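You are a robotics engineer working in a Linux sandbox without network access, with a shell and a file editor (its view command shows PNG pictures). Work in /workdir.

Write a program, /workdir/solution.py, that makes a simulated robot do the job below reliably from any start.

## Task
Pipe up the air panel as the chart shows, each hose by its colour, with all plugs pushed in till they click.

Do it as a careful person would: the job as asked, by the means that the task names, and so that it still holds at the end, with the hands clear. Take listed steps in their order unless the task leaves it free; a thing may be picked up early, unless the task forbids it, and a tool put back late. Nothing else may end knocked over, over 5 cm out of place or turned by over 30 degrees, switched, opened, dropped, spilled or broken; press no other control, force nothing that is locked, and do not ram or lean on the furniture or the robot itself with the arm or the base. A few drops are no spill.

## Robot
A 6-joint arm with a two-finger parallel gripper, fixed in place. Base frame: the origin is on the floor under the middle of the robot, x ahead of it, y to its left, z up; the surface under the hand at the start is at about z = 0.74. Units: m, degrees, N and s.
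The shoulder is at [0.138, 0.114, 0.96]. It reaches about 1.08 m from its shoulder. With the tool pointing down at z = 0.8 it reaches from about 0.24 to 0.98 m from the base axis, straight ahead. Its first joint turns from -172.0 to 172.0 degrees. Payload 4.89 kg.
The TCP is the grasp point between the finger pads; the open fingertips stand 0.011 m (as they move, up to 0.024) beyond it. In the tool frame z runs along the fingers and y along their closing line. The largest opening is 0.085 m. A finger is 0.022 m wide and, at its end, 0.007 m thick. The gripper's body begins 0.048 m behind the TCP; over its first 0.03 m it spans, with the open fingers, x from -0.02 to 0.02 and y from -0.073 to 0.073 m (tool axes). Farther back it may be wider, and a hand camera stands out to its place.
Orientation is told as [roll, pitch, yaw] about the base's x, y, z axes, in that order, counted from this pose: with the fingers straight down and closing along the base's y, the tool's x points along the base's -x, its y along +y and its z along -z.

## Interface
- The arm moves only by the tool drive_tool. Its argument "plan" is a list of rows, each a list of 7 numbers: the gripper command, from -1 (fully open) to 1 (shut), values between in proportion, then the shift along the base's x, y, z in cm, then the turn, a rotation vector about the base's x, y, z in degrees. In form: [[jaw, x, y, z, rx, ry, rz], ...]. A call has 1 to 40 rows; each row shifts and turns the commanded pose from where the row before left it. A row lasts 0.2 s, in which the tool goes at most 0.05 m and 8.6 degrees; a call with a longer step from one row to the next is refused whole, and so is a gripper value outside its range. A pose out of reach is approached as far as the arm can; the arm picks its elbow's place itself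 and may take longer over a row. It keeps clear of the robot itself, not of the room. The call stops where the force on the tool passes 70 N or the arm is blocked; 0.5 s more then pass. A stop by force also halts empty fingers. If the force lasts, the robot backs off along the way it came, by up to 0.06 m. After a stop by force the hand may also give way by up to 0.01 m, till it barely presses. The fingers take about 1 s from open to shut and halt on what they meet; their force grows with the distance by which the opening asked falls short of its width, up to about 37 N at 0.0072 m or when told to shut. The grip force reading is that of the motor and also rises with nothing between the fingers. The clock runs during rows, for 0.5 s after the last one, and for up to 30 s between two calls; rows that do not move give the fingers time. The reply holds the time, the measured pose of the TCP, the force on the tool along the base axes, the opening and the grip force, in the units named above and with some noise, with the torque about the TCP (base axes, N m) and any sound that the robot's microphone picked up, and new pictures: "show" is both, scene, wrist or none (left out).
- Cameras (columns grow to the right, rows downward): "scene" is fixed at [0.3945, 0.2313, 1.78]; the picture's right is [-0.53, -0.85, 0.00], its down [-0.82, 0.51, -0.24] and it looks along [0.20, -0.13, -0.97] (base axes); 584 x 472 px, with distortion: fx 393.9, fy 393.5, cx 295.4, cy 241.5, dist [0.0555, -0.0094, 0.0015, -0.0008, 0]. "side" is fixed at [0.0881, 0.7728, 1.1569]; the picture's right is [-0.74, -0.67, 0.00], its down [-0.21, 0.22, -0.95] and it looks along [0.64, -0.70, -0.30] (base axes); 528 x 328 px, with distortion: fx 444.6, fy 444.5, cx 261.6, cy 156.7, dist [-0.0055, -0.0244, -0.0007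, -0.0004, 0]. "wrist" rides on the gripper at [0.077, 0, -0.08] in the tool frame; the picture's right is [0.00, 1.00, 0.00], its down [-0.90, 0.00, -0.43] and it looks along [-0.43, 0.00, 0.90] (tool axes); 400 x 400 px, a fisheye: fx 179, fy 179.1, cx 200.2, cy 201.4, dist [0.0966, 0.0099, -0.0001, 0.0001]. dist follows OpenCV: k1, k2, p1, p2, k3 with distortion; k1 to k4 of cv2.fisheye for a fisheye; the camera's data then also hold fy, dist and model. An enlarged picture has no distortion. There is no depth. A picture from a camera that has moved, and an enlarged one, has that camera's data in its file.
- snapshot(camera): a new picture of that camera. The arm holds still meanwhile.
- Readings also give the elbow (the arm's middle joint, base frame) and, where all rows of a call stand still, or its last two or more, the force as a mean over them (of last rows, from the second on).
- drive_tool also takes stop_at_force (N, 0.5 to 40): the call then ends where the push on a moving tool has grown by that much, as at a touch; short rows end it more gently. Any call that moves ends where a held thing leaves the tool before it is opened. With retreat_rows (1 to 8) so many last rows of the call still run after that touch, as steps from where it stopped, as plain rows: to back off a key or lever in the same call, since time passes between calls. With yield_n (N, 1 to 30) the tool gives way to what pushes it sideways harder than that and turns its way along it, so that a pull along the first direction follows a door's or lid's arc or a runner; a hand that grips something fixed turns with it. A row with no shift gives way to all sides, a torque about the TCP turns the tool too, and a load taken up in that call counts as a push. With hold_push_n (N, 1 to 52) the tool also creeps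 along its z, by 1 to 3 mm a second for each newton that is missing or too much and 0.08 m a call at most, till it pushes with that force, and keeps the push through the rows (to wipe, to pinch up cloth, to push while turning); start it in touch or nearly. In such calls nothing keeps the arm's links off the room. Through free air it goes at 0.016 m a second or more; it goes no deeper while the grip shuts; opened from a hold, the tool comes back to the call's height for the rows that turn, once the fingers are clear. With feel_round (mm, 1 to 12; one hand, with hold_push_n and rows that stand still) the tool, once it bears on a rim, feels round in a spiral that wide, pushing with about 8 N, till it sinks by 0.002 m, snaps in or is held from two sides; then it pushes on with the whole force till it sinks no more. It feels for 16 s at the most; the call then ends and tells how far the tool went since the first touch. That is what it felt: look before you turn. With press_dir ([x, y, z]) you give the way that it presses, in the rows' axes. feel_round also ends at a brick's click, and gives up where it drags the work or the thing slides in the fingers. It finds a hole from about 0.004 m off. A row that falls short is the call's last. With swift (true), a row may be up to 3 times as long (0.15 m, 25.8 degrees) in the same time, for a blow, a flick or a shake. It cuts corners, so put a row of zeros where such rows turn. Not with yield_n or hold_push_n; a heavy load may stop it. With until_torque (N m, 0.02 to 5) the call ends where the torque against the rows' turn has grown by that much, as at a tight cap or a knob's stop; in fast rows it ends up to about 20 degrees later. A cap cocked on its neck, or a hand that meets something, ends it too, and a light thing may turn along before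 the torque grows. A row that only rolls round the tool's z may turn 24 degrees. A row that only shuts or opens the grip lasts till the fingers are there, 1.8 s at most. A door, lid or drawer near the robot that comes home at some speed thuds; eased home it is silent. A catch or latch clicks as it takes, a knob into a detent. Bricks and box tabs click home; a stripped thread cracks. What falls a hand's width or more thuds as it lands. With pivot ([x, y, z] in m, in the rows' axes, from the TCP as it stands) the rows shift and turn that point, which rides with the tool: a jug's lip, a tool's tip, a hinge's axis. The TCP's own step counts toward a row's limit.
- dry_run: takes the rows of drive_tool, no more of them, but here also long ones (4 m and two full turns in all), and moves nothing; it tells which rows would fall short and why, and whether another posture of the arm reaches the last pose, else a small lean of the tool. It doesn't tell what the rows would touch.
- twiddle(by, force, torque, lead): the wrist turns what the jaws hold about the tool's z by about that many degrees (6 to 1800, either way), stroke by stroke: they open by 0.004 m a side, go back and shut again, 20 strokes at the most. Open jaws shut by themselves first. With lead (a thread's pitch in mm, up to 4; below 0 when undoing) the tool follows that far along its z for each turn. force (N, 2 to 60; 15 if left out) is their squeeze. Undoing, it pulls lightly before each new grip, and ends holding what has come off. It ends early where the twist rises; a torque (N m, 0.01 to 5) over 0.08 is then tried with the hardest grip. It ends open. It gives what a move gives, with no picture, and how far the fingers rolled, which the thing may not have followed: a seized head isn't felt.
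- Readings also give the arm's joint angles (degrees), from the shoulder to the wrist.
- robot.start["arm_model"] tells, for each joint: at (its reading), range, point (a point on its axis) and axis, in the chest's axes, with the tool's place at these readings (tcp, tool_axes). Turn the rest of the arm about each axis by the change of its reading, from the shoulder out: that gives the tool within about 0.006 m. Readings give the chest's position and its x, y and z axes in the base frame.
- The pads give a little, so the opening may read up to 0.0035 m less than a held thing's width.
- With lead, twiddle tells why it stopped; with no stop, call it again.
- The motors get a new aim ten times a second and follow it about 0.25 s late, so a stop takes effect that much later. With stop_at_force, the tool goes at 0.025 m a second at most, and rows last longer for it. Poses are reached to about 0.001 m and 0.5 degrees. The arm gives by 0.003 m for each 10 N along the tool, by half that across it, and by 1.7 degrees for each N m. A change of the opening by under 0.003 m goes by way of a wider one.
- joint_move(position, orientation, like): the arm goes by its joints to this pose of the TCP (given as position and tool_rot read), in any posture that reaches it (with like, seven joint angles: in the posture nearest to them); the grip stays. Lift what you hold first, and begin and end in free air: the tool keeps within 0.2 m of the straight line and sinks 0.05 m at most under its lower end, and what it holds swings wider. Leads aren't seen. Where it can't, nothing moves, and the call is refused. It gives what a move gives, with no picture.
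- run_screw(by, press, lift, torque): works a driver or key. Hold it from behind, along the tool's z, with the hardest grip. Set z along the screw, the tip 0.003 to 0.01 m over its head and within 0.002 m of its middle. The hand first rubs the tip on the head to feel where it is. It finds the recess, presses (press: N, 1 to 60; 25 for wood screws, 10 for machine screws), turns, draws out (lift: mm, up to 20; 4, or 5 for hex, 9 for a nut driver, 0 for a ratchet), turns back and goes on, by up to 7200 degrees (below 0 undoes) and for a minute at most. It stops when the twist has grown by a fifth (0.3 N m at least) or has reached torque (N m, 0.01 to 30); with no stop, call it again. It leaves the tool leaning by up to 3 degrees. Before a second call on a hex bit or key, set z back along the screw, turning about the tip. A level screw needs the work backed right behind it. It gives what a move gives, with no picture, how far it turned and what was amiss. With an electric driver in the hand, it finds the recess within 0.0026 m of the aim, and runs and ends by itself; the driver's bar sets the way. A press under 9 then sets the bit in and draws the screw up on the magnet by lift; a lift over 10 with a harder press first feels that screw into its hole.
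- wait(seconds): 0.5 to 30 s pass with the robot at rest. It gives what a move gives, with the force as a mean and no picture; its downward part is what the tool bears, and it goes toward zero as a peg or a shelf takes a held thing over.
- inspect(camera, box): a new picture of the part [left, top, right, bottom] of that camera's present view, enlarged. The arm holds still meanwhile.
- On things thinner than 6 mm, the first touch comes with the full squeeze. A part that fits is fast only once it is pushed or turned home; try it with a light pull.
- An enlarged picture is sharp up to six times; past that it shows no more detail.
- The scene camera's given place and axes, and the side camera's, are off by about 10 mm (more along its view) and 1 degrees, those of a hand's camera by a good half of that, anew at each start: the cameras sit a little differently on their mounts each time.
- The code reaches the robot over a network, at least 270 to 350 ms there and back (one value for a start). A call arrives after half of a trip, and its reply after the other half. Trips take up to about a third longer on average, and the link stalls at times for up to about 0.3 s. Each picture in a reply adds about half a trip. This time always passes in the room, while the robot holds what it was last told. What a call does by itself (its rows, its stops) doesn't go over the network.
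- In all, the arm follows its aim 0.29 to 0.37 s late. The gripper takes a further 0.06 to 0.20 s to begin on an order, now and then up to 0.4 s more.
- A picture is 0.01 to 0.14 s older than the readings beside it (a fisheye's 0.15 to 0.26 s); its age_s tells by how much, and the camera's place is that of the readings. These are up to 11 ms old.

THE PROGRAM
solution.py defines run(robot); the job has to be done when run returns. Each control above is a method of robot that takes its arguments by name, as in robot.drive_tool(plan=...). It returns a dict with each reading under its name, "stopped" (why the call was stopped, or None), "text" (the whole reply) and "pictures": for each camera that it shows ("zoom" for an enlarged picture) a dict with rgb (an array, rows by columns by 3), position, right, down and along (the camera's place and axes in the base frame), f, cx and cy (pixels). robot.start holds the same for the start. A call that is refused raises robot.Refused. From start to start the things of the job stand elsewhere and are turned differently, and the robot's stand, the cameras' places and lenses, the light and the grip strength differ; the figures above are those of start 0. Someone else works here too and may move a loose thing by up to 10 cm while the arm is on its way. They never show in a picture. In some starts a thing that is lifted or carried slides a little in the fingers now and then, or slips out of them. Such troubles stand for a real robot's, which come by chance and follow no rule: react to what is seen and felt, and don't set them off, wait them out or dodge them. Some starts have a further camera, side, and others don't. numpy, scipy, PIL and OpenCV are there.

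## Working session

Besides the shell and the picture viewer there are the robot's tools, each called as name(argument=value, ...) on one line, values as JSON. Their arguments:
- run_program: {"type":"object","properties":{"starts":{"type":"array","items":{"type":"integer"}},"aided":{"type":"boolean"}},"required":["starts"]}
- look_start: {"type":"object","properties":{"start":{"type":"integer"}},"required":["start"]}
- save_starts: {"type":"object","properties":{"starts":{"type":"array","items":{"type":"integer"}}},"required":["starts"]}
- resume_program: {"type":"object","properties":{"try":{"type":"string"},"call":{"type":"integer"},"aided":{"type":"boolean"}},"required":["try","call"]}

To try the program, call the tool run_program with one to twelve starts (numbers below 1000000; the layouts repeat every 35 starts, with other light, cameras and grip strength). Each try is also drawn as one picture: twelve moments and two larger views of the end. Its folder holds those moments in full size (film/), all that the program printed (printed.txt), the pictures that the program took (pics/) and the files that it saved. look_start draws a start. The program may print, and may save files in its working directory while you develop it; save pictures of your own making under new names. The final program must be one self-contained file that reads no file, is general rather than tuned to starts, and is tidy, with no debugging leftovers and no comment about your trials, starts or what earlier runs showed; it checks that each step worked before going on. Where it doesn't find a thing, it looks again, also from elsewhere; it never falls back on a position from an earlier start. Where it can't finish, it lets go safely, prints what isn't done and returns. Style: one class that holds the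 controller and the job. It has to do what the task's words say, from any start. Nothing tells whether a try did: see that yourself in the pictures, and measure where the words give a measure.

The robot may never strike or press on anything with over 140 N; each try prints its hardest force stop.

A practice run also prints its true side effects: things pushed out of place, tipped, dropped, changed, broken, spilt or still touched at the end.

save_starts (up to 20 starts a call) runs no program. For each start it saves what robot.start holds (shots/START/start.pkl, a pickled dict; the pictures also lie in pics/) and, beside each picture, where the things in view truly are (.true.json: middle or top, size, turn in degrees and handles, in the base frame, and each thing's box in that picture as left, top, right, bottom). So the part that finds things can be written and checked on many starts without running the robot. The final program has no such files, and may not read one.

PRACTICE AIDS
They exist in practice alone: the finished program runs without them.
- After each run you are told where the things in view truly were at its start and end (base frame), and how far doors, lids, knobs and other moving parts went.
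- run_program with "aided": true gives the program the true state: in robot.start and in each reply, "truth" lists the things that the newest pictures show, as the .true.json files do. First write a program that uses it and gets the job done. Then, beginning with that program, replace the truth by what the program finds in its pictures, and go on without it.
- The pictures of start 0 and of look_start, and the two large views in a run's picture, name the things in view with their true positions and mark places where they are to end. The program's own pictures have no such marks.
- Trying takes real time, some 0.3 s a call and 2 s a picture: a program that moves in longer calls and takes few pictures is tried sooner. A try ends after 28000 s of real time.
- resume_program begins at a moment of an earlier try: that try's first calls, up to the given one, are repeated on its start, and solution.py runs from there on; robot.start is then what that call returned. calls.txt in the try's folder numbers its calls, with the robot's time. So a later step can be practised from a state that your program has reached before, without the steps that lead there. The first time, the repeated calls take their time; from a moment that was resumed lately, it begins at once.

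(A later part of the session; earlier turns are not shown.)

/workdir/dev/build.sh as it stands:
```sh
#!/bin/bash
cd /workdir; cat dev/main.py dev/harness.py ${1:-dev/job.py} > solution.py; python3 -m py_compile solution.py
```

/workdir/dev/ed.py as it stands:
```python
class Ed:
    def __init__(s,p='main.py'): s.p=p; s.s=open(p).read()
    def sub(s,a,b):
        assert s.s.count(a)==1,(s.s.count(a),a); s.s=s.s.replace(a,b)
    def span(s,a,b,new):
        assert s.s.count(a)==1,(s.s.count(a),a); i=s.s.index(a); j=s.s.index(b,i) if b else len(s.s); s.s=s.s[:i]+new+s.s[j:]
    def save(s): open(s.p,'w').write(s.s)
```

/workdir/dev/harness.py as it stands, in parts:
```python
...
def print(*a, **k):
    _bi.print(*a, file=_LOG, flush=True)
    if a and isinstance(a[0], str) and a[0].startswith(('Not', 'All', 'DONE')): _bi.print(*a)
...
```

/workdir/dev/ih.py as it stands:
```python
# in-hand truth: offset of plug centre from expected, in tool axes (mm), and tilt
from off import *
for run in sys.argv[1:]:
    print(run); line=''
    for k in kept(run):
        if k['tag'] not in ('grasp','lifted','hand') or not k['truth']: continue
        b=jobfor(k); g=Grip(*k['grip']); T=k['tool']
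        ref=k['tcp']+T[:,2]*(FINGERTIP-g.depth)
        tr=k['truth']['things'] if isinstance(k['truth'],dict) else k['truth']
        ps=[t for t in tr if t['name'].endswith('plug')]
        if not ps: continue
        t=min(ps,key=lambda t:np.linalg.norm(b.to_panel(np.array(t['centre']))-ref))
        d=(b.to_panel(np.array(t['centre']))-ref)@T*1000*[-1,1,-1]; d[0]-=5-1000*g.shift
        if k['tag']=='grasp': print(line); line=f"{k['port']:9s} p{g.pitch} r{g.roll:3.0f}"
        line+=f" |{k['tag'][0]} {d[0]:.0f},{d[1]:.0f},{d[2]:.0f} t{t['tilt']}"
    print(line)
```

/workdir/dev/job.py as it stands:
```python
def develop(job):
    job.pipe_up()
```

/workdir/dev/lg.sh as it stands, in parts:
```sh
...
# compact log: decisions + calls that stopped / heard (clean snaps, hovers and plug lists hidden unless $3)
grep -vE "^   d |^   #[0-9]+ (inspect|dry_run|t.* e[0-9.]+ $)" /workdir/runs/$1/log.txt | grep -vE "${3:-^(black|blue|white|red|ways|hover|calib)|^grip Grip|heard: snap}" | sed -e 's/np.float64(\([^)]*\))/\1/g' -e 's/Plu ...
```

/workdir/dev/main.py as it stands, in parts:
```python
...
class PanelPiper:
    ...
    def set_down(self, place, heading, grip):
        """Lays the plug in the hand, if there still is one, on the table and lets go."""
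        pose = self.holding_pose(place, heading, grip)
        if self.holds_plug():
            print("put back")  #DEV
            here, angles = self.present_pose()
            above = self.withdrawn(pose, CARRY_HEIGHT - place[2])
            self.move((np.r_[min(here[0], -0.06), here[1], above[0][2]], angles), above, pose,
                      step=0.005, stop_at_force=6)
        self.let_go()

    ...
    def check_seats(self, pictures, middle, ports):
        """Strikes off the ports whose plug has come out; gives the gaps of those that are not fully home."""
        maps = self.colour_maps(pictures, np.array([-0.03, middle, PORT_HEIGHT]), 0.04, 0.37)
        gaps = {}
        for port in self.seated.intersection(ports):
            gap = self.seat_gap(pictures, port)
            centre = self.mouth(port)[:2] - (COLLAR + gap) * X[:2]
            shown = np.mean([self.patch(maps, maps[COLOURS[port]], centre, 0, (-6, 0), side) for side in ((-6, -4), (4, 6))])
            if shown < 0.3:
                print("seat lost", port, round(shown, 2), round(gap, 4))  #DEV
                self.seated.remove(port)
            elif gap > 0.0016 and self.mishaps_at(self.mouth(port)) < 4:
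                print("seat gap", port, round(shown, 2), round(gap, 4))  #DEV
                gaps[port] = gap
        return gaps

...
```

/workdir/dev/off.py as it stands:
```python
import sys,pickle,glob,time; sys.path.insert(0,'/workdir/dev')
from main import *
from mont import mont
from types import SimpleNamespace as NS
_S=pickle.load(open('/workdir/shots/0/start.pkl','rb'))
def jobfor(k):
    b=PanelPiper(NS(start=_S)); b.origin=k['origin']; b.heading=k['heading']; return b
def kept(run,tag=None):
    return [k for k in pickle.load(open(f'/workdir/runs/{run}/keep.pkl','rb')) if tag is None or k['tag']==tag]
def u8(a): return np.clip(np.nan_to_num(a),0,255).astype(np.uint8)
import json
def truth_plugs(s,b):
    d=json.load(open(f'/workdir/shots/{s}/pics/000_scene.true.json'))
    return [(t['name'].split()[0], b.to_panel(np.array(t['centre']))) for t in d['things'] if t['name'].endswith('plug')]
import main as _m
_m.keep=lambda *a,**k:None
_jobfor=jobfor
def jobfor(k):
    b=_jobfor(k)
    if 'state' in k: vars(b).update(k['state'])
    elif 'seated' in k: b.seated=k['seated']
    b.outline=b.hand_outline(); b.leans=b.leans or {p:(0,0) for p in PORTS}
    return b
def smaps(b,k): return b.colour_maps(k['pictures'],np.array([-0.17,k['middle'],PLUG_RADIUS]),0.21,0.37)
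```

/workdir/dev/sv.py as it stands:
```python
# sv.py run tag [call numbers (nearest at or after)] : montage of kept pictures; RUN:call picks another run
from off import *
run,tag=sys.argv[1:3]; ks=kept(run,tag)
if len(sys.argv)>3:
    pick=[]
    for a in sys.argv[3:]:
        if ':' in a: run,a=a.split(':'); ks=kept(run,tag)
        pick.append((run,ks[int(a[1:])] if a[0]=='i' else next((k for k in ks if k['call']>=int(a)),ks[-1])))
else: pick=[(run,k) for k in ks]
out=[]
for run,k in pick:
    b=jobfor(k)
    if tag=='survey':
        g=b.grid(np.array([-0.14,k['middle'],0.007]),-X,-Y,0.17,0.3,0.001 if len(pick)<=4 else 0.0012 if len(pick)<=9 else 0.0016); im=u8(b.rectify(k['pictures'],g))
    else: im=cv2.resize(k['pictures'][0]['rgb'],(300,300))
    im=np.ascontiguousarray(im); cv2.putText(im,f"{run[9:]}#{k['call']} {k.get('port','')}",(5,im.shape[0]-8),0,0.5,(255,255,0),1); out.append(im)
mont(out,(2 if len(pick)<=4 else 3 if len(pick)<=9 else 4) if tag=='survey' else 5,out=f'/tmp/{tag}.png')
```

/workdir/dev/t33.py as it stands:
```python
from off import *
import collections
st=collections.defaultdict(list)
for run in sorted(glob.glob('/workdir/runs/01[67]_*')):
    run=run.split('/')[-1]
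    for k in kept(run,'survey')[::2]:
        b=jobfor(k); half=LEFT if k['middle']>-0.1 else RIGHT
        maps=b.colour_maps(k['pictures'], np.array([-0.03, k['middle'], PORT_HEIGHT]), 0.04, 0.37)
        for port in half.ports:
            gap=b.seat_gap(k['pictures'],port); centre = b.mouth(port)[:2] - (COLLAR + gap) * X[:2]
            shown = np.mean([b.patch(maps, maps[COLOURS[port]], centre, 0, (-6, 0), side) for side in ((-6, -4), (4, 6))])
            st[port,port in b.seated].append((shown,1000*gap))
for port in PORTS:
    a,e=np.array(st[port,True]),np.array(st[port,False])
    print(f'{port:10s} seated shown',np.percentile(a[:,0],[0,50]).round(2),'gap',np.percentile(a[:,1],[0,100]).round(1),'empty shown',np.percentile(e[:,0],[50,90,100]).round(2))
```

```bash
cd /workdir/dev && sed -i 's/((-6, -4), (4, 6))/((-5, -3), (3, 5))/' t33.py main.py && python3 t33.py && ./build.sh && grep -n "(-5, -3)" main.py | cut -c1-60
```

```text
STOP OUT   seated shown [0.99 1.  ] gap [-0.7  1. ] empty shown [0.   0.   0.33]
STOP IN    seated shown [0.99 1.  ] gap [-0.7  1. ] empty shown [0.   0.27 0.32]
P          seated shown [1. 1.] gap [-0.7  1. ] empty shown [0. 0. 0.]
1          seated shown [0.75 1.  ] gap [-0.5  3.3] empty shown [0. 0. 0.]
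2          seated shown [0.98 1.  ] gap [-0.5  1.3] empty shown [0. 0. 0.]
3          seated shown [0.98 1.  ] gap [-0.7  0.3] empty shown [0. 0. 0.]
4          seated shown [0.58 0.73] gap [-1.   0.8] empty shown [0. 0. 0.]
5          seated shown [0.99 1.  ] gap [-0.7  0.5] empty shown [0. 0. 0.]
VAC        seated shown [0.72 0.94] gap [-0.7  0.5] empty shown [0. 0. 0.]
LIFT UP    seated shown [1. 1.] gap [-0.7  1. ] empty shown [0.   0.   0.29]
LIFT DOWN  seated shown [0.99 1.  ] gap [-0.7  1. ] empty shown [0.   0.2  0.39]
872:            shown = np.mean([self.patch(maps, maps[COLOU
```

run_program(starts=[12,14,15,16,17,19,20,21,22,23], aided=true)

```text
start 12: the program ran to its end; ended at 590 s after 217 calls; force stops 0; side effects: none; picture: runs/020_start12/film.png
truly, at the start (base frame, m): black air hose middle [0.524, 0.429, 0.743]; black hose plug middle [0.496, 0.29, 0.747], turned 179.0 degrees; black hose plug middle [0.552, 0.297, 0.747], turned 179.0 degrees; black air hose middle [0.581, 0.514, 0.743]; black hose plug middle [0.578, 0.38, 0.747], turned 12.0 degrees; black hose plug middle [0.633, 0.381, 0.747], turned 149.0 degrees; blue air hose middle [0.545, -0.127, 0.742]; blue hose plug middle [0.481, -0.004, 0.747], turned -154.0 degrees; blue hose plug middle [0.535, 0.011, 0.747], turned -155.0 degrees; white air hose middle [0.596, 0.07, 0.743]; white hose plug middle [0.532, 0.13, 0.747], turned -25.0 degrees; white hose plug middle [0.582, 0.156, 0.747], turned -90.0 degrees; blue air hose middle [0.662, -0.208, 0.742]; blue hose plug middle [0.634, -0.073, 0.747], turned -169.0 degrees; blue hose plug middle [0.69, -0.073, 0.747], turned -170.0 degrees; red air hose middle [0.693, 0.27, 0.746]
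truly, at the end (base frame, m): black air hose middle [0.633, 0.348, 0.768]; black hose plug middle [0.724, 0.191, 0.78], turned 95.0 degrees; black hose plug middle [0.724, 0.52, 0.78], turned -91.0 degrees; black air hose middle [0.624, 0.374, 0.761]; black hose plug middle [0.724, 0.233, 0.78], turned 85.0 degrees; black hose plug middle [0.724, 0.445, 0.78], turned -95.0 degrees; blue air hose middle [0.623, -0.023, 0.765]; blue hose plug middle [0.724, 0.149, 0.78], turned 88.0 degrees; blue hose plug middle [0.724, -0.195, 0.78], turned -73.0 degrees; white air hose middle [0.646, 0.045, 0.767]; white hose plug middle [0.724, 0.107, 0.78], turned 89.0 degrees; white hose plug middle [0.724, -0.015, 0.78], turned 93.0 degrees; blue air hose middle [0.594, -0.015, 0.757]; blue hose plug middle [0.724, 0.065, 0.78], turned 90.0 degrees; blue hose plug middle [0.724, -0.09, 0.78], turned -92.0 degrees; red air hose middle [0.67, 0.311, 0.756]
All hoses are plugged in.

start 14: the program ran to its end; ended at 758 s after 285 calls; force stops 0; side effects: none; picture: runs/020_start14/film.png
truly, at the start (base frame, m): black air hose middle [0.607, 0.666, 0.742]; black hose plug middle [0.613, 0.518, 0.747], turned 12.0 degrees; black hose plug middle [0.649, 0.549, 0.747], turned 4.0 degrees; black air hose middle [0.702, 0.593, 0.742]; black hose plug middle [0.707, 0.461, 0.747], turned -164.0 degrees; black hose plug middle [0.765, 0.463, 0.747], turned 28.0 degrees; blue air hose middle [0.576, -0.096, 0.742]; blue hose plug middle [0.613, 0.038, 0.747], turned 153.0 degrees; blue hose plug middle [0.663, 0.012, 0.747], turned 153.0 degrees; white air hose middle [0.677, 0.122, 0.743]; white hose plug middle [0.644, 0.203, 0.747], turned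 -49.0 degrees; white hose plug middle [0.699, 0.206, 0.747], turned -115.0 degrees; blue air hose middle [0.795, -0.026, 0.742]; blue hose plug middle [0.719, 0.078, 0.747], turned -130.0 degrees; blue hose plug middle [0.762, 0.114, 0.747], turned -134.0 degrees; red air hose middle [0.754, 0.395, 0.746]
truly, at the end (base frame, m): black air hose middle [0.72, 0.457, 0.76]; black hose plug middle [0.824, 0.291, 0.78], turned -88.0 degrees; black hose plug middle [0.824, 0.62, 0.78], turned -92.0 degrees; black air hose middle [0.7, 0.441, 0.756]; black hose plug middle [0.824, 0.333, 0.78], turned -93.0 degrees; black hose plug middle [0.824, 0.545, 0.78], turned -90.0 degrees; blue air hose middle [0.705, 0.064, 0.756]; blue hose plug middle [0.824, 0.165, 0.78], turned 91.0 degrees; blue hose plug middle [0.824, 0.01, 0.78], turned 90.0 degrees; white air hose middle [0.767, 0.141, 0.77]; white hose plug middle [0.823, 0.206, 0.781], turned 31.0 degrees; white hose plug middle [0.824, 0.085, 0.78], turned -91.0 degrees; blue air hose middle [0.743, 0.076, 0.768]; blue hose plug middle [0.824, -0.095, 0.78], turned 95.0 degrees; blue hose plug middle [0.824, 0.249, 0.78], turned -91.0 degrees; red air hose middle [0.769, 0.412, 0.759]
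All hoses are plugged in.

start 15: the program ran to its end; ended at 619 s after 243 calls; force stops 0; side effects: none; picture: runs/020_start15/film.png
truly, at the start (base frame, m): black air hose middle [0.529, 0.557, 0.742]; black hose plug middle [0.489, 0.417, 0.747], turned 168.0 degrees; black hose plug middle [0.568, 0.428, 0.747], turned -7.0 degrees; black air hose middle [0.573, 0.468, 0.743]; black hose plug middle [0.611, 0.333, 0.747], turned -146.0 degrees; black hose plug middle [0.661, 0.365, 0.747], turned -160.0 degrees; blue air hose middle [0.547, -0.23, 0.742]; blue hose plug middle [0.513, -0.096, 0.747], turned -167.0 degrees; blue hose plug middle [0.569, -0.093, 0.747], turned -168.0 degrees; white air hose middle [0.536, 0.147, 0.743]; white hose plug middle [0.532, 0.234, 0.747], turned -68.0 degrees; white hose plug middle [0.586, 0.219, 0.747], turned -134.0 degrees; blue air hose middle [0.644, -0.207, 0.742]; blue hose plug middle [0.651, -0.068, 0.747], turned 176.0 degrees; blue hose plug middle [0.705, -0.083, 0.747], turned 175.0 degrees; red air hose middle [0.671, 0.285, 0.746]
truly, at the end (base frame, m): black air hose middle [0.619, 0.359, 0.762]; black hose plug middle [0.724, 0.191, 0.78], turned -93.0 degrees; black hose plug middle [0.724, 0.52, 0.78], turned 91.0 degrees; black air hose middle [0.603, 0.349, 0.756]; black hose plug middle [0.724, 0.233, 0.78], turned -94.0 degrees; black hose plug middle [0.724, 0.445, 0.78], turned -92.0 degrees; blue air hose middle [0.623, -0.023, 0.766]; blue hose plug middle [0.723, 0.149, 0.781], turned -64.0 degrees; blue hose plug middle [0.724, -0.195, 0.78], turned 96.0 degrees; white air hose middle [0.646, 0.045, 0.767]; white hose plug middle [0.724, 0.107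, 0.78], turned 90.0 degrees; white hose plug middle [0.724, -0.015, 0.78], turned -91.0 degrees; blue air hose middle [0.593, -0.013, 0.758]; blue hose plug middle [0.724, 0.065, 0.78], turned 92.0 degrees; blue hose plug middle [0.724, -0.09, 0.78], turned -91.0 degrees; red air hose middle [0.669, 0.313, 0.757]
All hoses are plugged in.

start 16: the program ran to its end; ended at 685 s after 259 calls; force stops 0; side effects: none; picture: runs/020_start16/film.png
truly, at the start (base frame, m): black air hose middle [0.599, 0.507, 0.742]; black hose plug middle [0.581, 0.37, 0.747], turned 12.0 degrees; black hose plug middle [0.637, 0.374, 0.747], turned 14.0 degrees; black air hose middle [0.785, 0.514, 0.742]; black hose plug middle [0.704, 0.405, 0.747], turned -28.0 degrees; black hose plug middle [0.752, 0.377, 0.747], turned -25.0 degrees; blue air hose middle [0.671, -0.106, 0.743]; blue hose plug middle [0.609, 0.022, 0.747], turned 169.0 degrees; blue hose plug middle [0.673, 0.03, 0.747], turned 9.0 degrees; white air hose middle [0.692, 0.191, 0.743]; white hose plug middle [0.635, 0.257, 0.747], turned -37.0 degrees; white hose plug middle [0.687, 0.278, 0.747], turned -107.0 degrees; blue air hose middle [0.674, -0.016, 0.744]; blue hose plug middle [0.689, 0.123, 0.747], turned 162.0 degrees; blue hose plug middle [0.739, 0.104, 0.747], turned 159.0 degrees; red air hose middle [0.763, 0.341, 0.746]
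truly, at the end (base frame, m): black air hose middle [0.72, 0.407, 0.759]; black hose plug middle [0.824, 0.241, 0.78], turned -92.0 degrees; black hose plug middle [0.824, 0.57, 0.779], turned -95.0 degrees; black air hose middle [0.7, 0.386, 0.755]; black hose plug middle [0.824, 0.283, 0.779], turned -105.0 degrees; black hose plug middle [0.824, 0.495, 0.78], turned -91.0 degrees; blue air hose middle [0.724, 0.026, 0.761]; blue hose plug middle [0.824, 0.199, 0.78], turned -76.0 degrees; blue hose plug middle [0.824, -0.145, 0.78], turned 98.0 degrees; white air hose middle [0.747, 0.095, 0.762]; white hose plug middle [0.824, 0.157, 0.78], turned 94.0 degrees; white hose plug middle [0.824, 0.035, 0.78], turned -106.0 degrees; blue air hose middle [0.696, 0.025, 0.754]; blue hose plug middle [0.824, 0.115, 0.78], turned -90.0 degrees; blue hose plug middle [0.824, -0.04, 0.78], turned 93.0 degrees; red air hose middle [0.769, 0.363, 0.757]
All hoses are plugged in.

start 17: the program ran to its end; ended at 639 s after 233 calls; force stops 0; side effects: none; picture: runs/020_start17/film.png
truly, at the start (base frame, m): black air hose middle [0.655, 0.643, 0.742]; black hose plug middle [0.593, 0.52, 0.747], turned -8.0 degrees; black hose plug middle [0.647, 0.505, 0.747], turned -6.0 degrees; black air hose middle [0.782, 0.62, 0.742]; black hose plug middle [0.701, 0.508, 0.747], turned -17.0 degrees; black hose plug middle [0.752, 0.485, 0.747], turned -15.0 degrees; blue air hose middle [0.693, 0.043, 0.742]; blue hose plug middle [0.706, 0.16, 0.747], turned -158.0 degrees; blue hose plug middle [0.761, 0.168, 0.747], turned -162.0 degrees; white air hose middle [0.661, 0.295, 0.743]; white hose plug middle [0.598, 0.356, 0.747], turned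 -26.0 degrees; white hose plug middle [0.648, 0.382, 0.747], turned -92.0 degrees; blue air hose middle [0.788, -0.085, 0.742]; blue hose plug middle [0.718, 0.032, 0.747], turned -128.0 degrees; blue hose plug middle [0.769, 0.055, 0.747], turned -152.0 degrees; red air hose middle [0.756, 0.385, 0.746]
truly, at the end (base frame, m): black air hose middle [0.72, 0.457, 0.76]; black hose plug middle [0.824, 0.291, 0.78], turned -83.0 degrees; black hose plug middle [0.824, 0.62, 0.78], turned -90.0 degrees; black air hose middle [0.7, 0.441, 0.755]; black hose plug middle [0.824, 0.333, 0.78], turned -91.0 degrees; black hose plug middle [0.824, 0.545, 0.78], turned -92.0 degrees; blue air hose middle [0.729, 0.083, 0.758]; blue hose plug middle [0.824, 0.249, 0.78], turned 86.0 degrees; blue hose plug middle [0.824, -0.095, 0.78], turned 92.0 degrees; white air hose middle [0.773, 0.139, 0.768]; white hose plug middle [0.824, 0.207, 0.78], turned -95.0 degrees; white hose plug middle [0.824, 0.085, 0.78], turned -90.0 degrees; blue air hose middle [0.707, 0.086, 0.758]; blue hose plug middle [0.824, 0.01, 0.78], turned 93.0 degrees; blue hose plug middle [0.824, 0.165, 0.78], turned -90.0 degrees; red air hose middle [0.768, 0.413, 0.76]
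All hoses are plugged in.

start 19: the program ran to its end; ended at 632 s after 233 calls; force stops 0; side effects: none; picture: runs/020_start19/film.png
truly, at the start (base frame, m): black air hose middle [0.497, 0.673, 0.742]; black hose plug middle [0.516, 0.536, 0.747], turned 26.0 degrees; black hose plug middle [0.569, 0.555, 0.747], turned 27.0 degrees; black air hose middle [0.552, 0.638, 0.743]; black hose plug middle [0.551, 0.523, 0.747], turned 31.0 degrees; black hose plug middle [0.617, 0.496, 0.747], turned 13.0 degrees; blue air hose middle [0.588, -0.083, 0.742]; blue hose plug middle [0.507, 0.048, 0.747], turned 22.0 degrees; blue hose plug middle [0.574, 0.035, 0.747], turned 28.0 degrees; white air hose middle [0.522, 0.288, 0.743]; white hose plug middle [0.478, 0.363, 0.747], turned -41.0 degrees; white hose plug middle [0.532, 0.374, 0.747], turned -107.0 degrees; blue air hose middle [0.659, 0.025, 0.742]; blue hose plug middle [0.615, 0.156, 0.747], turned 1.0 degrees; blue hose plug middle [0.67, 0.164, 0.747], turned -173.0 degrees; red air hose middle [0.698, 0.405, 0.748]
truly, at the end (base frame, m): black air hose middle [0.619, 0.509, 0.763]; black hose plug middle [0.724, 0.341, 0.78], turned -95.0 degrees; black hose plug middle [0.724, 0.67, 0.78], turned -91.0 degrees; black air hose middle [0.602, 0.498, 0.757]; black hose plug middle [0.724, 0.383, 0.78], turned -90.0 degrees; black hose plug middle [0.724, 0.595, 0.78], turned 91.0 degrees; blue air hose middle [0.623, 0.126, 0.763]; blue hose plug middle [0.724, 0.299, 0.78], turned 50.0 degrees; blue hose plug middle [0.724, -0.045, 0.78], turned -93.0 degrees; white air hose middle [0.689, 0.188, 0.767]; white hose plug middle [0.724, 0.257, 0.78], turned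 -105.0 degrees; white hose plug middle [0.724, 0.135, 0.78], turned -89.0 degrees; blue air hose middle [0.594, 0.137, 0.756]; blue hose plug middle [0.724, 0.215, 0.78], turned -111.0 degrees; blue hose plug middle [0.724, 0.06, 0.78], turned 90.0 degrees; red air hose middle [0.668, 0.456, 0.76]
All hoses are plugged in.

start 20: the program ran to its end; ended at 681 s after 262 calls; force stops 0; side effects: none; picture: runs/020_start20/film.png
truly, at the start (base frame, m): black air hose middle [0.697, 0.546, 0.742]; black hose plug middle [0.654, 0.414, 0.747], turned 2.0 degrees; black hose plug middle [0.71, 0.408, 0.747], turned 4.0 degrees; black air hose middle [0.777, 0.537, 0.742]; black hose plug middle [0.756, 0.4, 0.747], turned 10.0 degrees; black hose plug middle [0.812, 0.403, 0.747], turned 13.0 degrees; blue air hose middle [0.721, -0.066, 0.742]; blue hose plug middle [0.655, 0.054, 0.747], turned 12.0 degrees; blue hose plug middle [0.708, 0.073, 0.747], turned -13.0 degrees; white air hose middle [0.716, 0.234, 0.743]; white hose plug middle [0.695, 0.319, 0.747], turned -57.0 degrees; white hose plug middle [0.75, 0.314, 0.747], turned -123.0 degrees; blue air hose middle [0.812, -0.1, 0.742]; blue hose plug middle [0.781, 0.036, 0.747], turned -173.0 degrees; blue hose plug middle [0.837, 0.035, 0.747], turned -173.0 degrees; red air hose middle [0.822, 0.335, 0.746]
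truly, at the end (base frame, m): black air hose middle [0.77, 0.407, 0.759]; black hose plug middle [0.874, 0.241, 0.78], turned -95.0 degrees; black hose plug middle [0.874, 0.57, 0.779], turned -93.0 degrees; black air hose middle [0.75, 0.391, 0.755]; black hose plug middle [0.874, 0.283, 0.78], turned -92.0 degrees; black hose plug middle [0.874, 0.495, 0.78], turned -90.0 degrees; blue air hose middle [0.774, 0.027, 0.761]; blue hose plug middle [0.874, 0.199, 0.78], turned -64.0 degrees; blue hose plug middle [0.874, -0.145, 0.78], turned 80.0 degrees; white air hose middle [0.827, 0.08, 0.769]; white hose plug middle [0.874, 0.157, 0.78], turned -82.0 degrees; white hose plug middle [0.874, 0.035, 0.78], turned -91.0 degrees; blue air hose middle [0.745, 0.036, 0.754]; blue hose plug middle [0.874, 0.115, 0.78], turned -103.0 degrees; blue hose plug middle [0.874, -0.04, 0.78], turned -97.0 degrees; red air hose middle [0.819, 0.363, 0.757]
All hoses are plugged in.

start 21: the program ran to its end; ended at 697 s after 255 calls; force stops 0; side effects: none; picture: runs/020_start21/film.png
truly, at the start (base frame, m): black air hose middle [0.578, 0.536, 0.742]; black hose plug middle [0.507, 0.418, 0.747], turned 154.0 degrees; black hose plug middle [0.56, 0.4, 0.747], turned -6.0 degrees; black air hose middle [0.613, 0.572, 0.745]; black hose plug middle [0.618, 0.428, 0.747], turned 8.0 degrees; black hose plug middle [0.666, 0.452, 0.747], turned 122.0 degrees; blue air hose middle [0.535, -0.121, 0.742]; blue hose plug middle [0.487, 0.009, 0.747], turned -161.0 degrees; blue hose plug middle [0.542, 0.017, 0.747], turned -162.0 degrees; white air hose middle [0.511, 0.199, 0.743]; white hose plug middle [0.509, 0.286, 0.747], turned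 -70.0 degrees; white hose plug middle [0.562, 0.269, 0.747], turned -136.0 degrees; blue air hose middle [0.694, -0.019, 0.742]; blue hose plug middle [0.62, 0.088, 0.747], turned -137.0 degrees; blue hose plug middle [0.666, 0.12, 0.747], turned -139.0 degrees; red air hose middle [0.68, 0.318, 0.746]
truly, at the end (base frame, m): black air hose middle [0.62, 0.406, 0.759]; black hose plug middle [0.724, 0.241, 0.78], turned -94.0 degrees; black hose plug middle [0.724, 0.57, 0.78], turned 92.0 degrees; black air hose middle [0.599, 0.388, 0.756]; black hose plug middle [0.724, 0.283, 0.78], turned 108.0 degrees; black hose plug middle [0.724, 0.495, 0.78], turned -101.0 degrees; blue air hose middle [0.624, 0.026, 0.763]; blue hose plug middle [0.724, 0.199, 0.78], turned 78.0 degrees; blue hose plug middle [0.724, -0.145, 0.78], turned 92.0 degrees; white air hose middle [0.689, 0.088, 0.767]; white hose plug middle [0.724, 0.157, 0.78], turned -87.0 degrees; white hose plug middle [0.724, 0.035, 0.78], turned -90.0 degrees; blue air hose middle [0.596, 0.054, 0.756]; blue hose plug middle [0.724, 0.115, 0.78], turned -110.0 degrees; blue hose plug middle [0.724, -0.04, 0.78], turned -94.0 degrees; red air hose middle [0.668, 0.361, 0.759]
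All hoses are plugged in.

start 22: the program ran to its end; ended at 574 s after 219 calls; force stops 0; side effects: none; picture: runs/020_start22/film.png
truly, at the start (base frame, m): black air hose middle [0.607, 0.515, 0.743]; black hose plug middle [0.579, 0.378, 0.747], turned 14.0 degrees; black hose plug middle [0.639, 0.38, 0.748], turned -102.0 degrees; black air hose middle [0.657, 0.414, 0.742]; black hose plug middle [0.577, 0.3, 0.747], turned -7.0 degrees; black hose plug middle [0.63, 0.279, 0.747], turned 18.0 degrees; blue air hose middle [0.546, -0.157, 0.742]; blue hose plug middle [0.508, -0.023, 0.747], turned -165.0 degrees; blue hose plug middle [0.564, -0.019, 0.747], turned -166.0 degrees; white air hose middle [0.59, 0.126, 0.743]; white hose plug middle [0.564, 0.209, 0.747], turned -50.0 degrees; white hose plug middle [0.62, 0.208, 0.747], turned -91.0 degrees; blue air hose middle [0.665, -0.213, 0.742]; blue hose plug middle [0.589, -0.097, 0.747], turned -148.0 degrees; blue hose plug middle [0.641, -0.076, 0.747], turned -149.0 degrees; red air hose middle [0.671, 0.218, 0.747]
truly, at the end (base frame, m): black air hose middle [0.602, 0.307, 0.756]; black hose plug middle [0.724, 0.183, 0.78], turned -92.0 degrees; black hose plug middle [0.724, 0.395, 0.78], turned -78.0 degrees; black air hose middle [0.62, 0.305, 0.76]; black hose plug middle [0.724, 0.141, 0.78], turned -98.0 degrees; black hose plug middle [0.724, 0.47, 0.78], turned 107.0 degrees; blue air hose middle [0.623, -0.073, 0.764]; blue hose plug middle [0.724, 0.099, 0.78], turned -109.0 degrees; blue hose plug middle [0.724, -0.245, 0.78], turned 93.0 degrees; white air hose middle [0.646, -0.005, 0.767]; white hose plug middle [0.724, 0.057, 0.78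], turned 90.0 degrees; white hose plug middle [0.724, -0.065, 0.78], turned 89.0 degrees; blue air hose middle [0.594, -0.063, 0.757]; blue hose plug middle [0.724, 0.015, 0.78], turned 90.0 degrees; blue hose plug middle [0.724, -0.14, 0.78], turned 91.0 degrees; red air hose middle [0.674, 0.254, 0.764]
All hoses are plugged in.

start 23: the program ran to its end; ended at 759 s after 285 calls; force stops 0; side effects: none; picture: runs/020_start23/film.png
truly, at the start (base frame, m): black air hose middle [0.718, 0.627, 0.742]; black hose plug middle [0.611, 0.54, 0.747], turned -32.0 degrees; black hose plug middle [0.654, 0.504, 0.747], turned -29.0 degrees; black air hose middle [0.685, 0.556, 0.745]; black hose plug middle [0.635, 0.429, 0.747], turned -3.0 degrees; black hose plug middle [0.69, 0.419, 0.747], turned -6.0 degrees; blue air hose middle [0.685, -0.089, 0.744]; blue hose plug middle [0.599, 0.017, 0.747], turned 24.0 degrees; blue hose plug middle [0.645, 0.045, 0.747], turned 23.0 degrees; white air hose middle [0.62, 0.189, 0.743]; white hose plug middle [0.578, 0.266, 0.747], turned -42.0 degrees; white hose plug middle [0.633, 0.276, 0.747], turned -108.0 degrees; blue air hose middle [0.678, -0.09, 0.744]; blue hose plug middle [0.725, 0.042, 0.747], turned 126.0 degrees; blue hose plug middle [0.765, 0.015, 0.747], turned 147.0 degrees; red air hose middle [0.763, 0.378, 0.746]
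truly, at the end (base frame, m): black air hose middle [0.72, 0.456, 0.761]; black hose plug middle [0.824, 0.291, 0.78], turned 84.0 degrees; black hose plug middle [0.824, 0.62, 0.78], turned -90.0 degrees; black air hose middle [0.706, 0.437, 0.756]; black hose plug middle [0.824, 0.333, 0.78], turned -91.0 degrees; black hose plug middle [0.824, 0.545, 0.78], turned -92.0 degrees; blue air hose middle [0.747, 0.077, 0.77]; blue hose plug middle [0.824, -0.095, 0.78], turned -94.0 degrees; blue hose plug middle [0.824, 0.249, 0.78], turned -90.0 degrees; white air hose middle [0.747, 0.146, 0.764]; white hose plug middle [0.824, 0.207, 0.78], turned 92.0 degrees; white hose plug middle [0.824, 0.085, 0.78], turned -92.0 degrees; blue air hose middle [0.694, 0.087, 0.757]; blue hose plug middle [0.823, 0.165, 0.781], turned 62.0 degrees; blue hose plug middle [0.824, 0.01, 0.78], turned -95.0 degrees; red air hose middle [0.768, 0.412, 0.759]
All hoses are plugged in.
```

```bash
cd /workdir && cp dev/main.py dev/main_v5.py && cat > dev/an.py <<'E'
# an.py PREFIX : one line per run of events; lower case = tug etc.
import sys,glob,re
for d in sorted(sum((glob.glob(f'/workdir/runs/{p}*') for p in sys.argv[1:]),[])):
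    ev=[]; call=0
    for l in open(d+'/log.txt'):
        m=re.match(r'   #(\d+)',l)
        if m:
            call=int(m.group(1))
            h=re.search(r"heard: ([^']*)'",l)
            if h and h.group(1)!='snap': ev.append(f'!{h.group(1)}@{call}')
            for w,t in (('leant','!LEANT'),('left the tool','!slip'),('out of reach','!reach'),('blocked','!BLOCK')):
                if w in l: ev.append(f'{t}@{call}')
            if 'stopped in row' in l and not h and 'as much as was asked' in l: ev.append(f'stop@{call}')
        elif l.startswith('-->'):
            m=re.search(r"colour='(\w+)'.*\)\) (.*)|--> (None)|colour='(\w+)'.*\) (.*)",l); port=l.rsplit(') ',1)[-1].strip()
            ev.append('|'+(port.replace('STOP ','').replace('LIFT ','') if port!='None' and 'colour' in l else '('+(re.search(r"colour='(\w+)'",l).group(1) if 'colour' in l else 'none')+')'))
        elif l.startswith('tug'): ev.append(f'tug{l.split()[1]}@{call}')
        elif l.startswith(('unseen','put back','seat','Not','Trace','A call')): ev.append(l.strip()[:40].replace(' ','_')+f'@{call}')
    print(d[14:],' '.join(ev).replace(' |','|'))
E
python3 dev/an.py 020; python3 - <<'E'
import re,glob,numpy as np
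d=[]
for f in glob.glob('/workdir/runs/020*/log.txt'):
    for l in open(f):
        if l.startswith('   d '): d.append(np.abs(np.array(l.replace('[',' ').replace(']',' ').split()[1:],float)))
print(np.percentile(np.array(d),[50,99,100],axis=0))
E
```

```text
020_start12 |IN|OUT|P|DOWN|VAC|4|(blue) tug2@119|UP|5|3|1|2
020_start14 |IN|OUT|(black) tug2@52|P|UP tug2@85 !slip@92|UP|(blue) tug2@113|DOWN tug2@127|DOWN|4|5|VAC tug10@189 stop@196|VAC|3|1|2 tug2@254|2
020_start15 |IN|OUT|(black) tug2@52 stop@57|P|DOWN|VAC|4|(blue) tug2@131|UP|5|3 tug4@177|3|1|2
020_start16 |IN tug2@22|IN|OUT|(black) tug2@66|P|UP|DOWN tug2@115|DOWN|VAC|4|5|3 tug2@193|3|1|2
020_start17 |IN|OUT|P tug2@54|P|UP tug2@87|UP|DOWN|4|5|VAC|3|1|2
020_start19 |IN|OUT|P|UP tug2@73|UP|DOWN|4|5|VAC|3 tug5@167|3|1|2
020_start20 |IN|OUT|(black) tug2@52|P|UP|DOWN tug2@101|DOWN|4|5|VAC unseen@163|VAC tug11@166|VAC|3 tug9@196|3|1|2 stop@248
020_start21 |IN|OUT|(black) tug2@52|P|UP|DOWN|4|5|VAC|3 tug2@165|3|1|2 stop@223 stop@226 stop@229 put_back@230 !thud@233|2
020_start22 |IN|OUT|P tug10@54|P|UP|DOWN|VAC|4|5|3|1|2
020_start23 |IN|OUT|P|UP tug2@73|DOWN tug2@87|DOWN tug2@101|DOWN|VAC|4|(blue) tug2@161|UP|5|3 tug7@207|3|1|(black) tug2@254|2
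[[0.6   0.6   0.6   0.1   0.1   0.1  ]
 [3.1   2.995 3.1   0.8   0.3   0.4  ]
 [5.1   4.6   4.7   1.1   0.4   0.4  ]]
```

```bash
cd /workdir/dev && sed -n '/#215 /,/#234 /p' ../runs/020_start21/log.txt | grep -vE "inspect|^   d" | cut -c1-135; python3 ih.py 020_start21 020_start20 | grep -E "\|h.*\|h"; sed -n '/#89 /,/#95 /p' ../runs/020_start14/log.txt | grep -vE "inspect|^   d" | cut -c1-200; python3 sv.py 020_start21 survey 210 234 020_start14:82 96 110 124 020_start23:70 84 98; python3 sv.py 020_start21 hover 213 020_start20:240 020_start14:86 020_start20:163 020_start15:53
```

```text
   #215 t592.4 n1 p[0.5407, 0.3453, 0.8993] r[-0.1, 0.1, -88.3] F[0.0, 0.3, 0.6] o0.0211 e102.9 
   #216 t594.7 n6 p[0.538, 0.422, 0.8339] r[-0.1, 0.1, -88.3] F[-0.7, 0.1, -0.2] o0.0211 e98.1 
   #217 t598.9 n16 p[0.5386, 0.4217, 0.7666] r[-0.2, 0.3, -88.3] F[-0.4, -0.9, 5.1] o0.0211 e100.0 
   #218 t600.5 n1 p[0.5377, 0.4214, 0.7667] r[0.1, 0.1, -88.3] F[-0.3, -0.3, 5.7] o0.0135 e100.2 
   #220 t615.1 n21 p[0.6833, 0.2417, 0.8058] r[0.1, -0.4, -0.2] F[-0.3, 0.3, 0.4] o0.0135 e93.5 
   #221 t617.3 n6 p[0.698, 0.2409, 0.7988] r[0.2, 0.1, -0.2] F[0.6, -0.4, 0.5] o0.0135 e90.7 
   #223 t621.2 n19 p[0.7104, 0.2413, 0.7994] r[0.1, 0.5, -0.2] F[-1.3, -0.5, -0.7] o0.0135 e88.0 ["stopped in row 13: the force on the 
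   #224 t623.3 n5 p[0.6984, 0.2416, 0.803] r[0.0, 0.0, -0.2] F[-0.3, -0.7, -0.2] o0.0135 e90.5 
   #226 t627.0 n18 p[0.7101, 0.2409, 0.8023] r[-0.2, 0.3, -0.3] F[-1.7, 0.5, -0.4] o0.0135 e88.1 ["stopped in row 11: the force on the 
   #227 t629.0 n5 p[0.6983, 0.2405, 0.7957] r[-0.2, 0.2, -0.3] F[0.5, -0.6, 0.4] o0.0135 e90.6 
   #229 t633.3 n18 p[0.7171, 0.241, 0.7962] r[-0.2, 0.1, 0.0] F[4.4, -0.4, -1.2] o0.0135 e87.0 ["stopped in row 14: the force on the to
   #230 t635.8 n7 p[0.6762, 0.2407, 0.8091] r[0.3, 0.0, 0.0] F[0.2, 0.2, 0.4] o0.0135 e94.5 
put back
   #231 t644.3 n37 p[0.5868, 0.2218, 0.769] r[-0.2, 0.0, -0.1] F[-0.2, 0.3, 0.9] o0.0135 e111.8 
   #232 t645.7 n1 p[0.5867, 0.2218, 0.768] r[-0.2, 0.0, -0.1] F[0.2, 0.1, -0.9] o0.0209 e111.8 
   #233 t647.5 n4 p[0.5867, 0.2217, 0.8391] r[-0.2, 0.0, -0.1] F[0.3, 1.5, -0.5] o0.0209 e109.6 ['heard: thud']
   #234 t650.6 n10 p[0.6232, 0.4452, 1.0396] r[-0.2, 0.0, -0.1] F[0.5, -1.1, 0.4] o0.0209 e65.9 
2         p0 r  0 |g -0,-0,2 t97 |h 1,1,2 t97 |h 0,0,1 t98 |h 0,1,1 t97
   #89 t225.5 n6 p[0.7661, 0.0795, 0.8401] r[9.8, -0.1, -56.0] F[-0.5, -0.2, 0.1] o0.0105 e91.4 
   #90 t229.9 n17 p[0.7776, 0.087, 0.7697] r[9.8, -0.1, -56.0] F[0.2, 0.0, 0.5] o0.0105 e90.7 
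   #91 t231.6 n1 p[0.7776, 0.0869, 0.7698] r[9.8, -0.1, -56.0] F[0.1, 0.1, -0.3] o0.006 e90.7 
   #92 t233.1 n14 p[0.7769, 0.0871, 0.7766] r[9.8, -0.1, -56.0] F[-0.8, 0.3, 0.4] o0.0 e90.6 ['stopped in row 3: the held thing left the tool; the commanded pose is now the measured one']
   #93 t234.7 n1 p[0.7769, 0.087, 0.7768] r[9.8, -0.2, -56.0] F[0.9, -0.7, -0.4] o0.0209 e90.7 
   #94 t236.5 n4 p[0.7654, 0.0797, 0.8478] r[9.8, -0.2, -56.0] F[0.2, 0.2, 0.3] o0.0209 e91.3 
   #95 t239.7 n11 p[0.7213, 0.0645, 1.0444] r[0.1, 0.0, 0.0] F[0.6, -0.3, -0.7] o0.0209 e76.9 
```

View /tmp/survey.png

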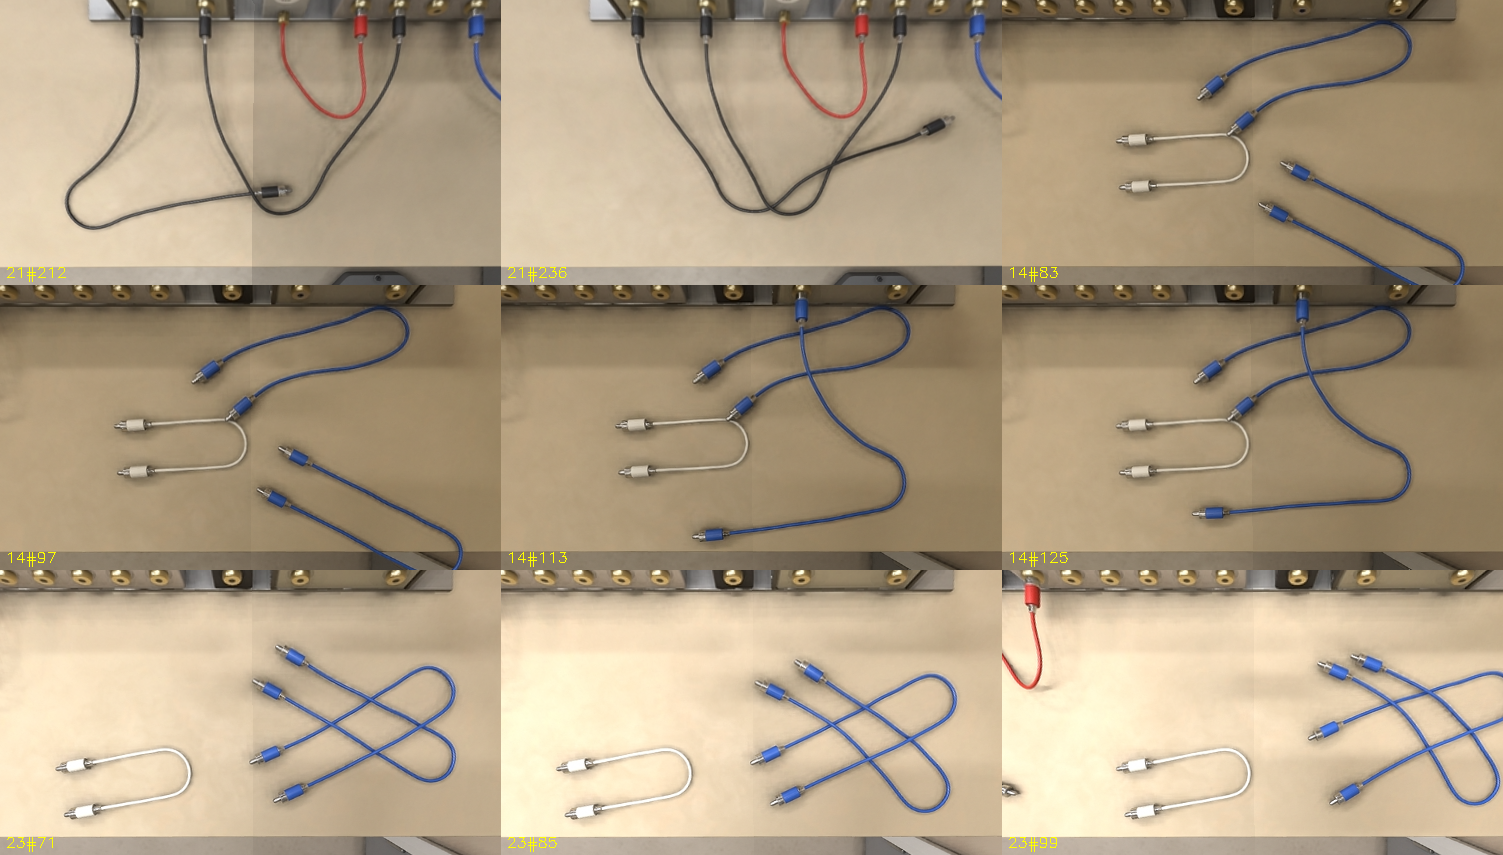

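View /tmp/hover.png

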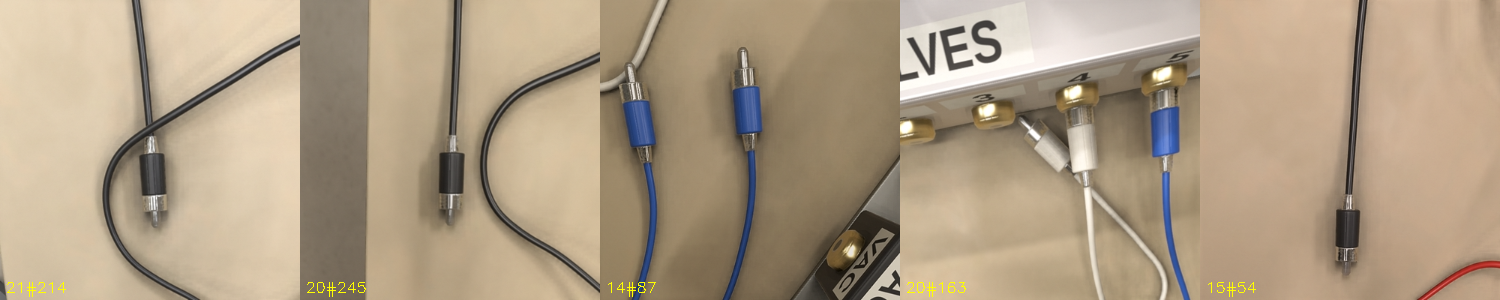

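```bash
cd /workdir/dev && cat > e6.py <<'E'
from ed import Ed
e=Ed()
e.sub('''        free = [port for port in mate if port not in ports]
''','''        free = [port for port in mate if port not in ports]
        # A hose that is loose at both ends goes to its cylinder first, and to its valve after.
        first = [port for port in free if mate[port] in free and not port.isdigit()]
''')
e.sub("if port == wanted[end] or not wanted[end] and mate[port] in free}))","if port == wanted[end] or not wanted[end] and port in first}))")
e.save()
E
python3 e6.py && ./build.sh
```

```text
(no output)
```

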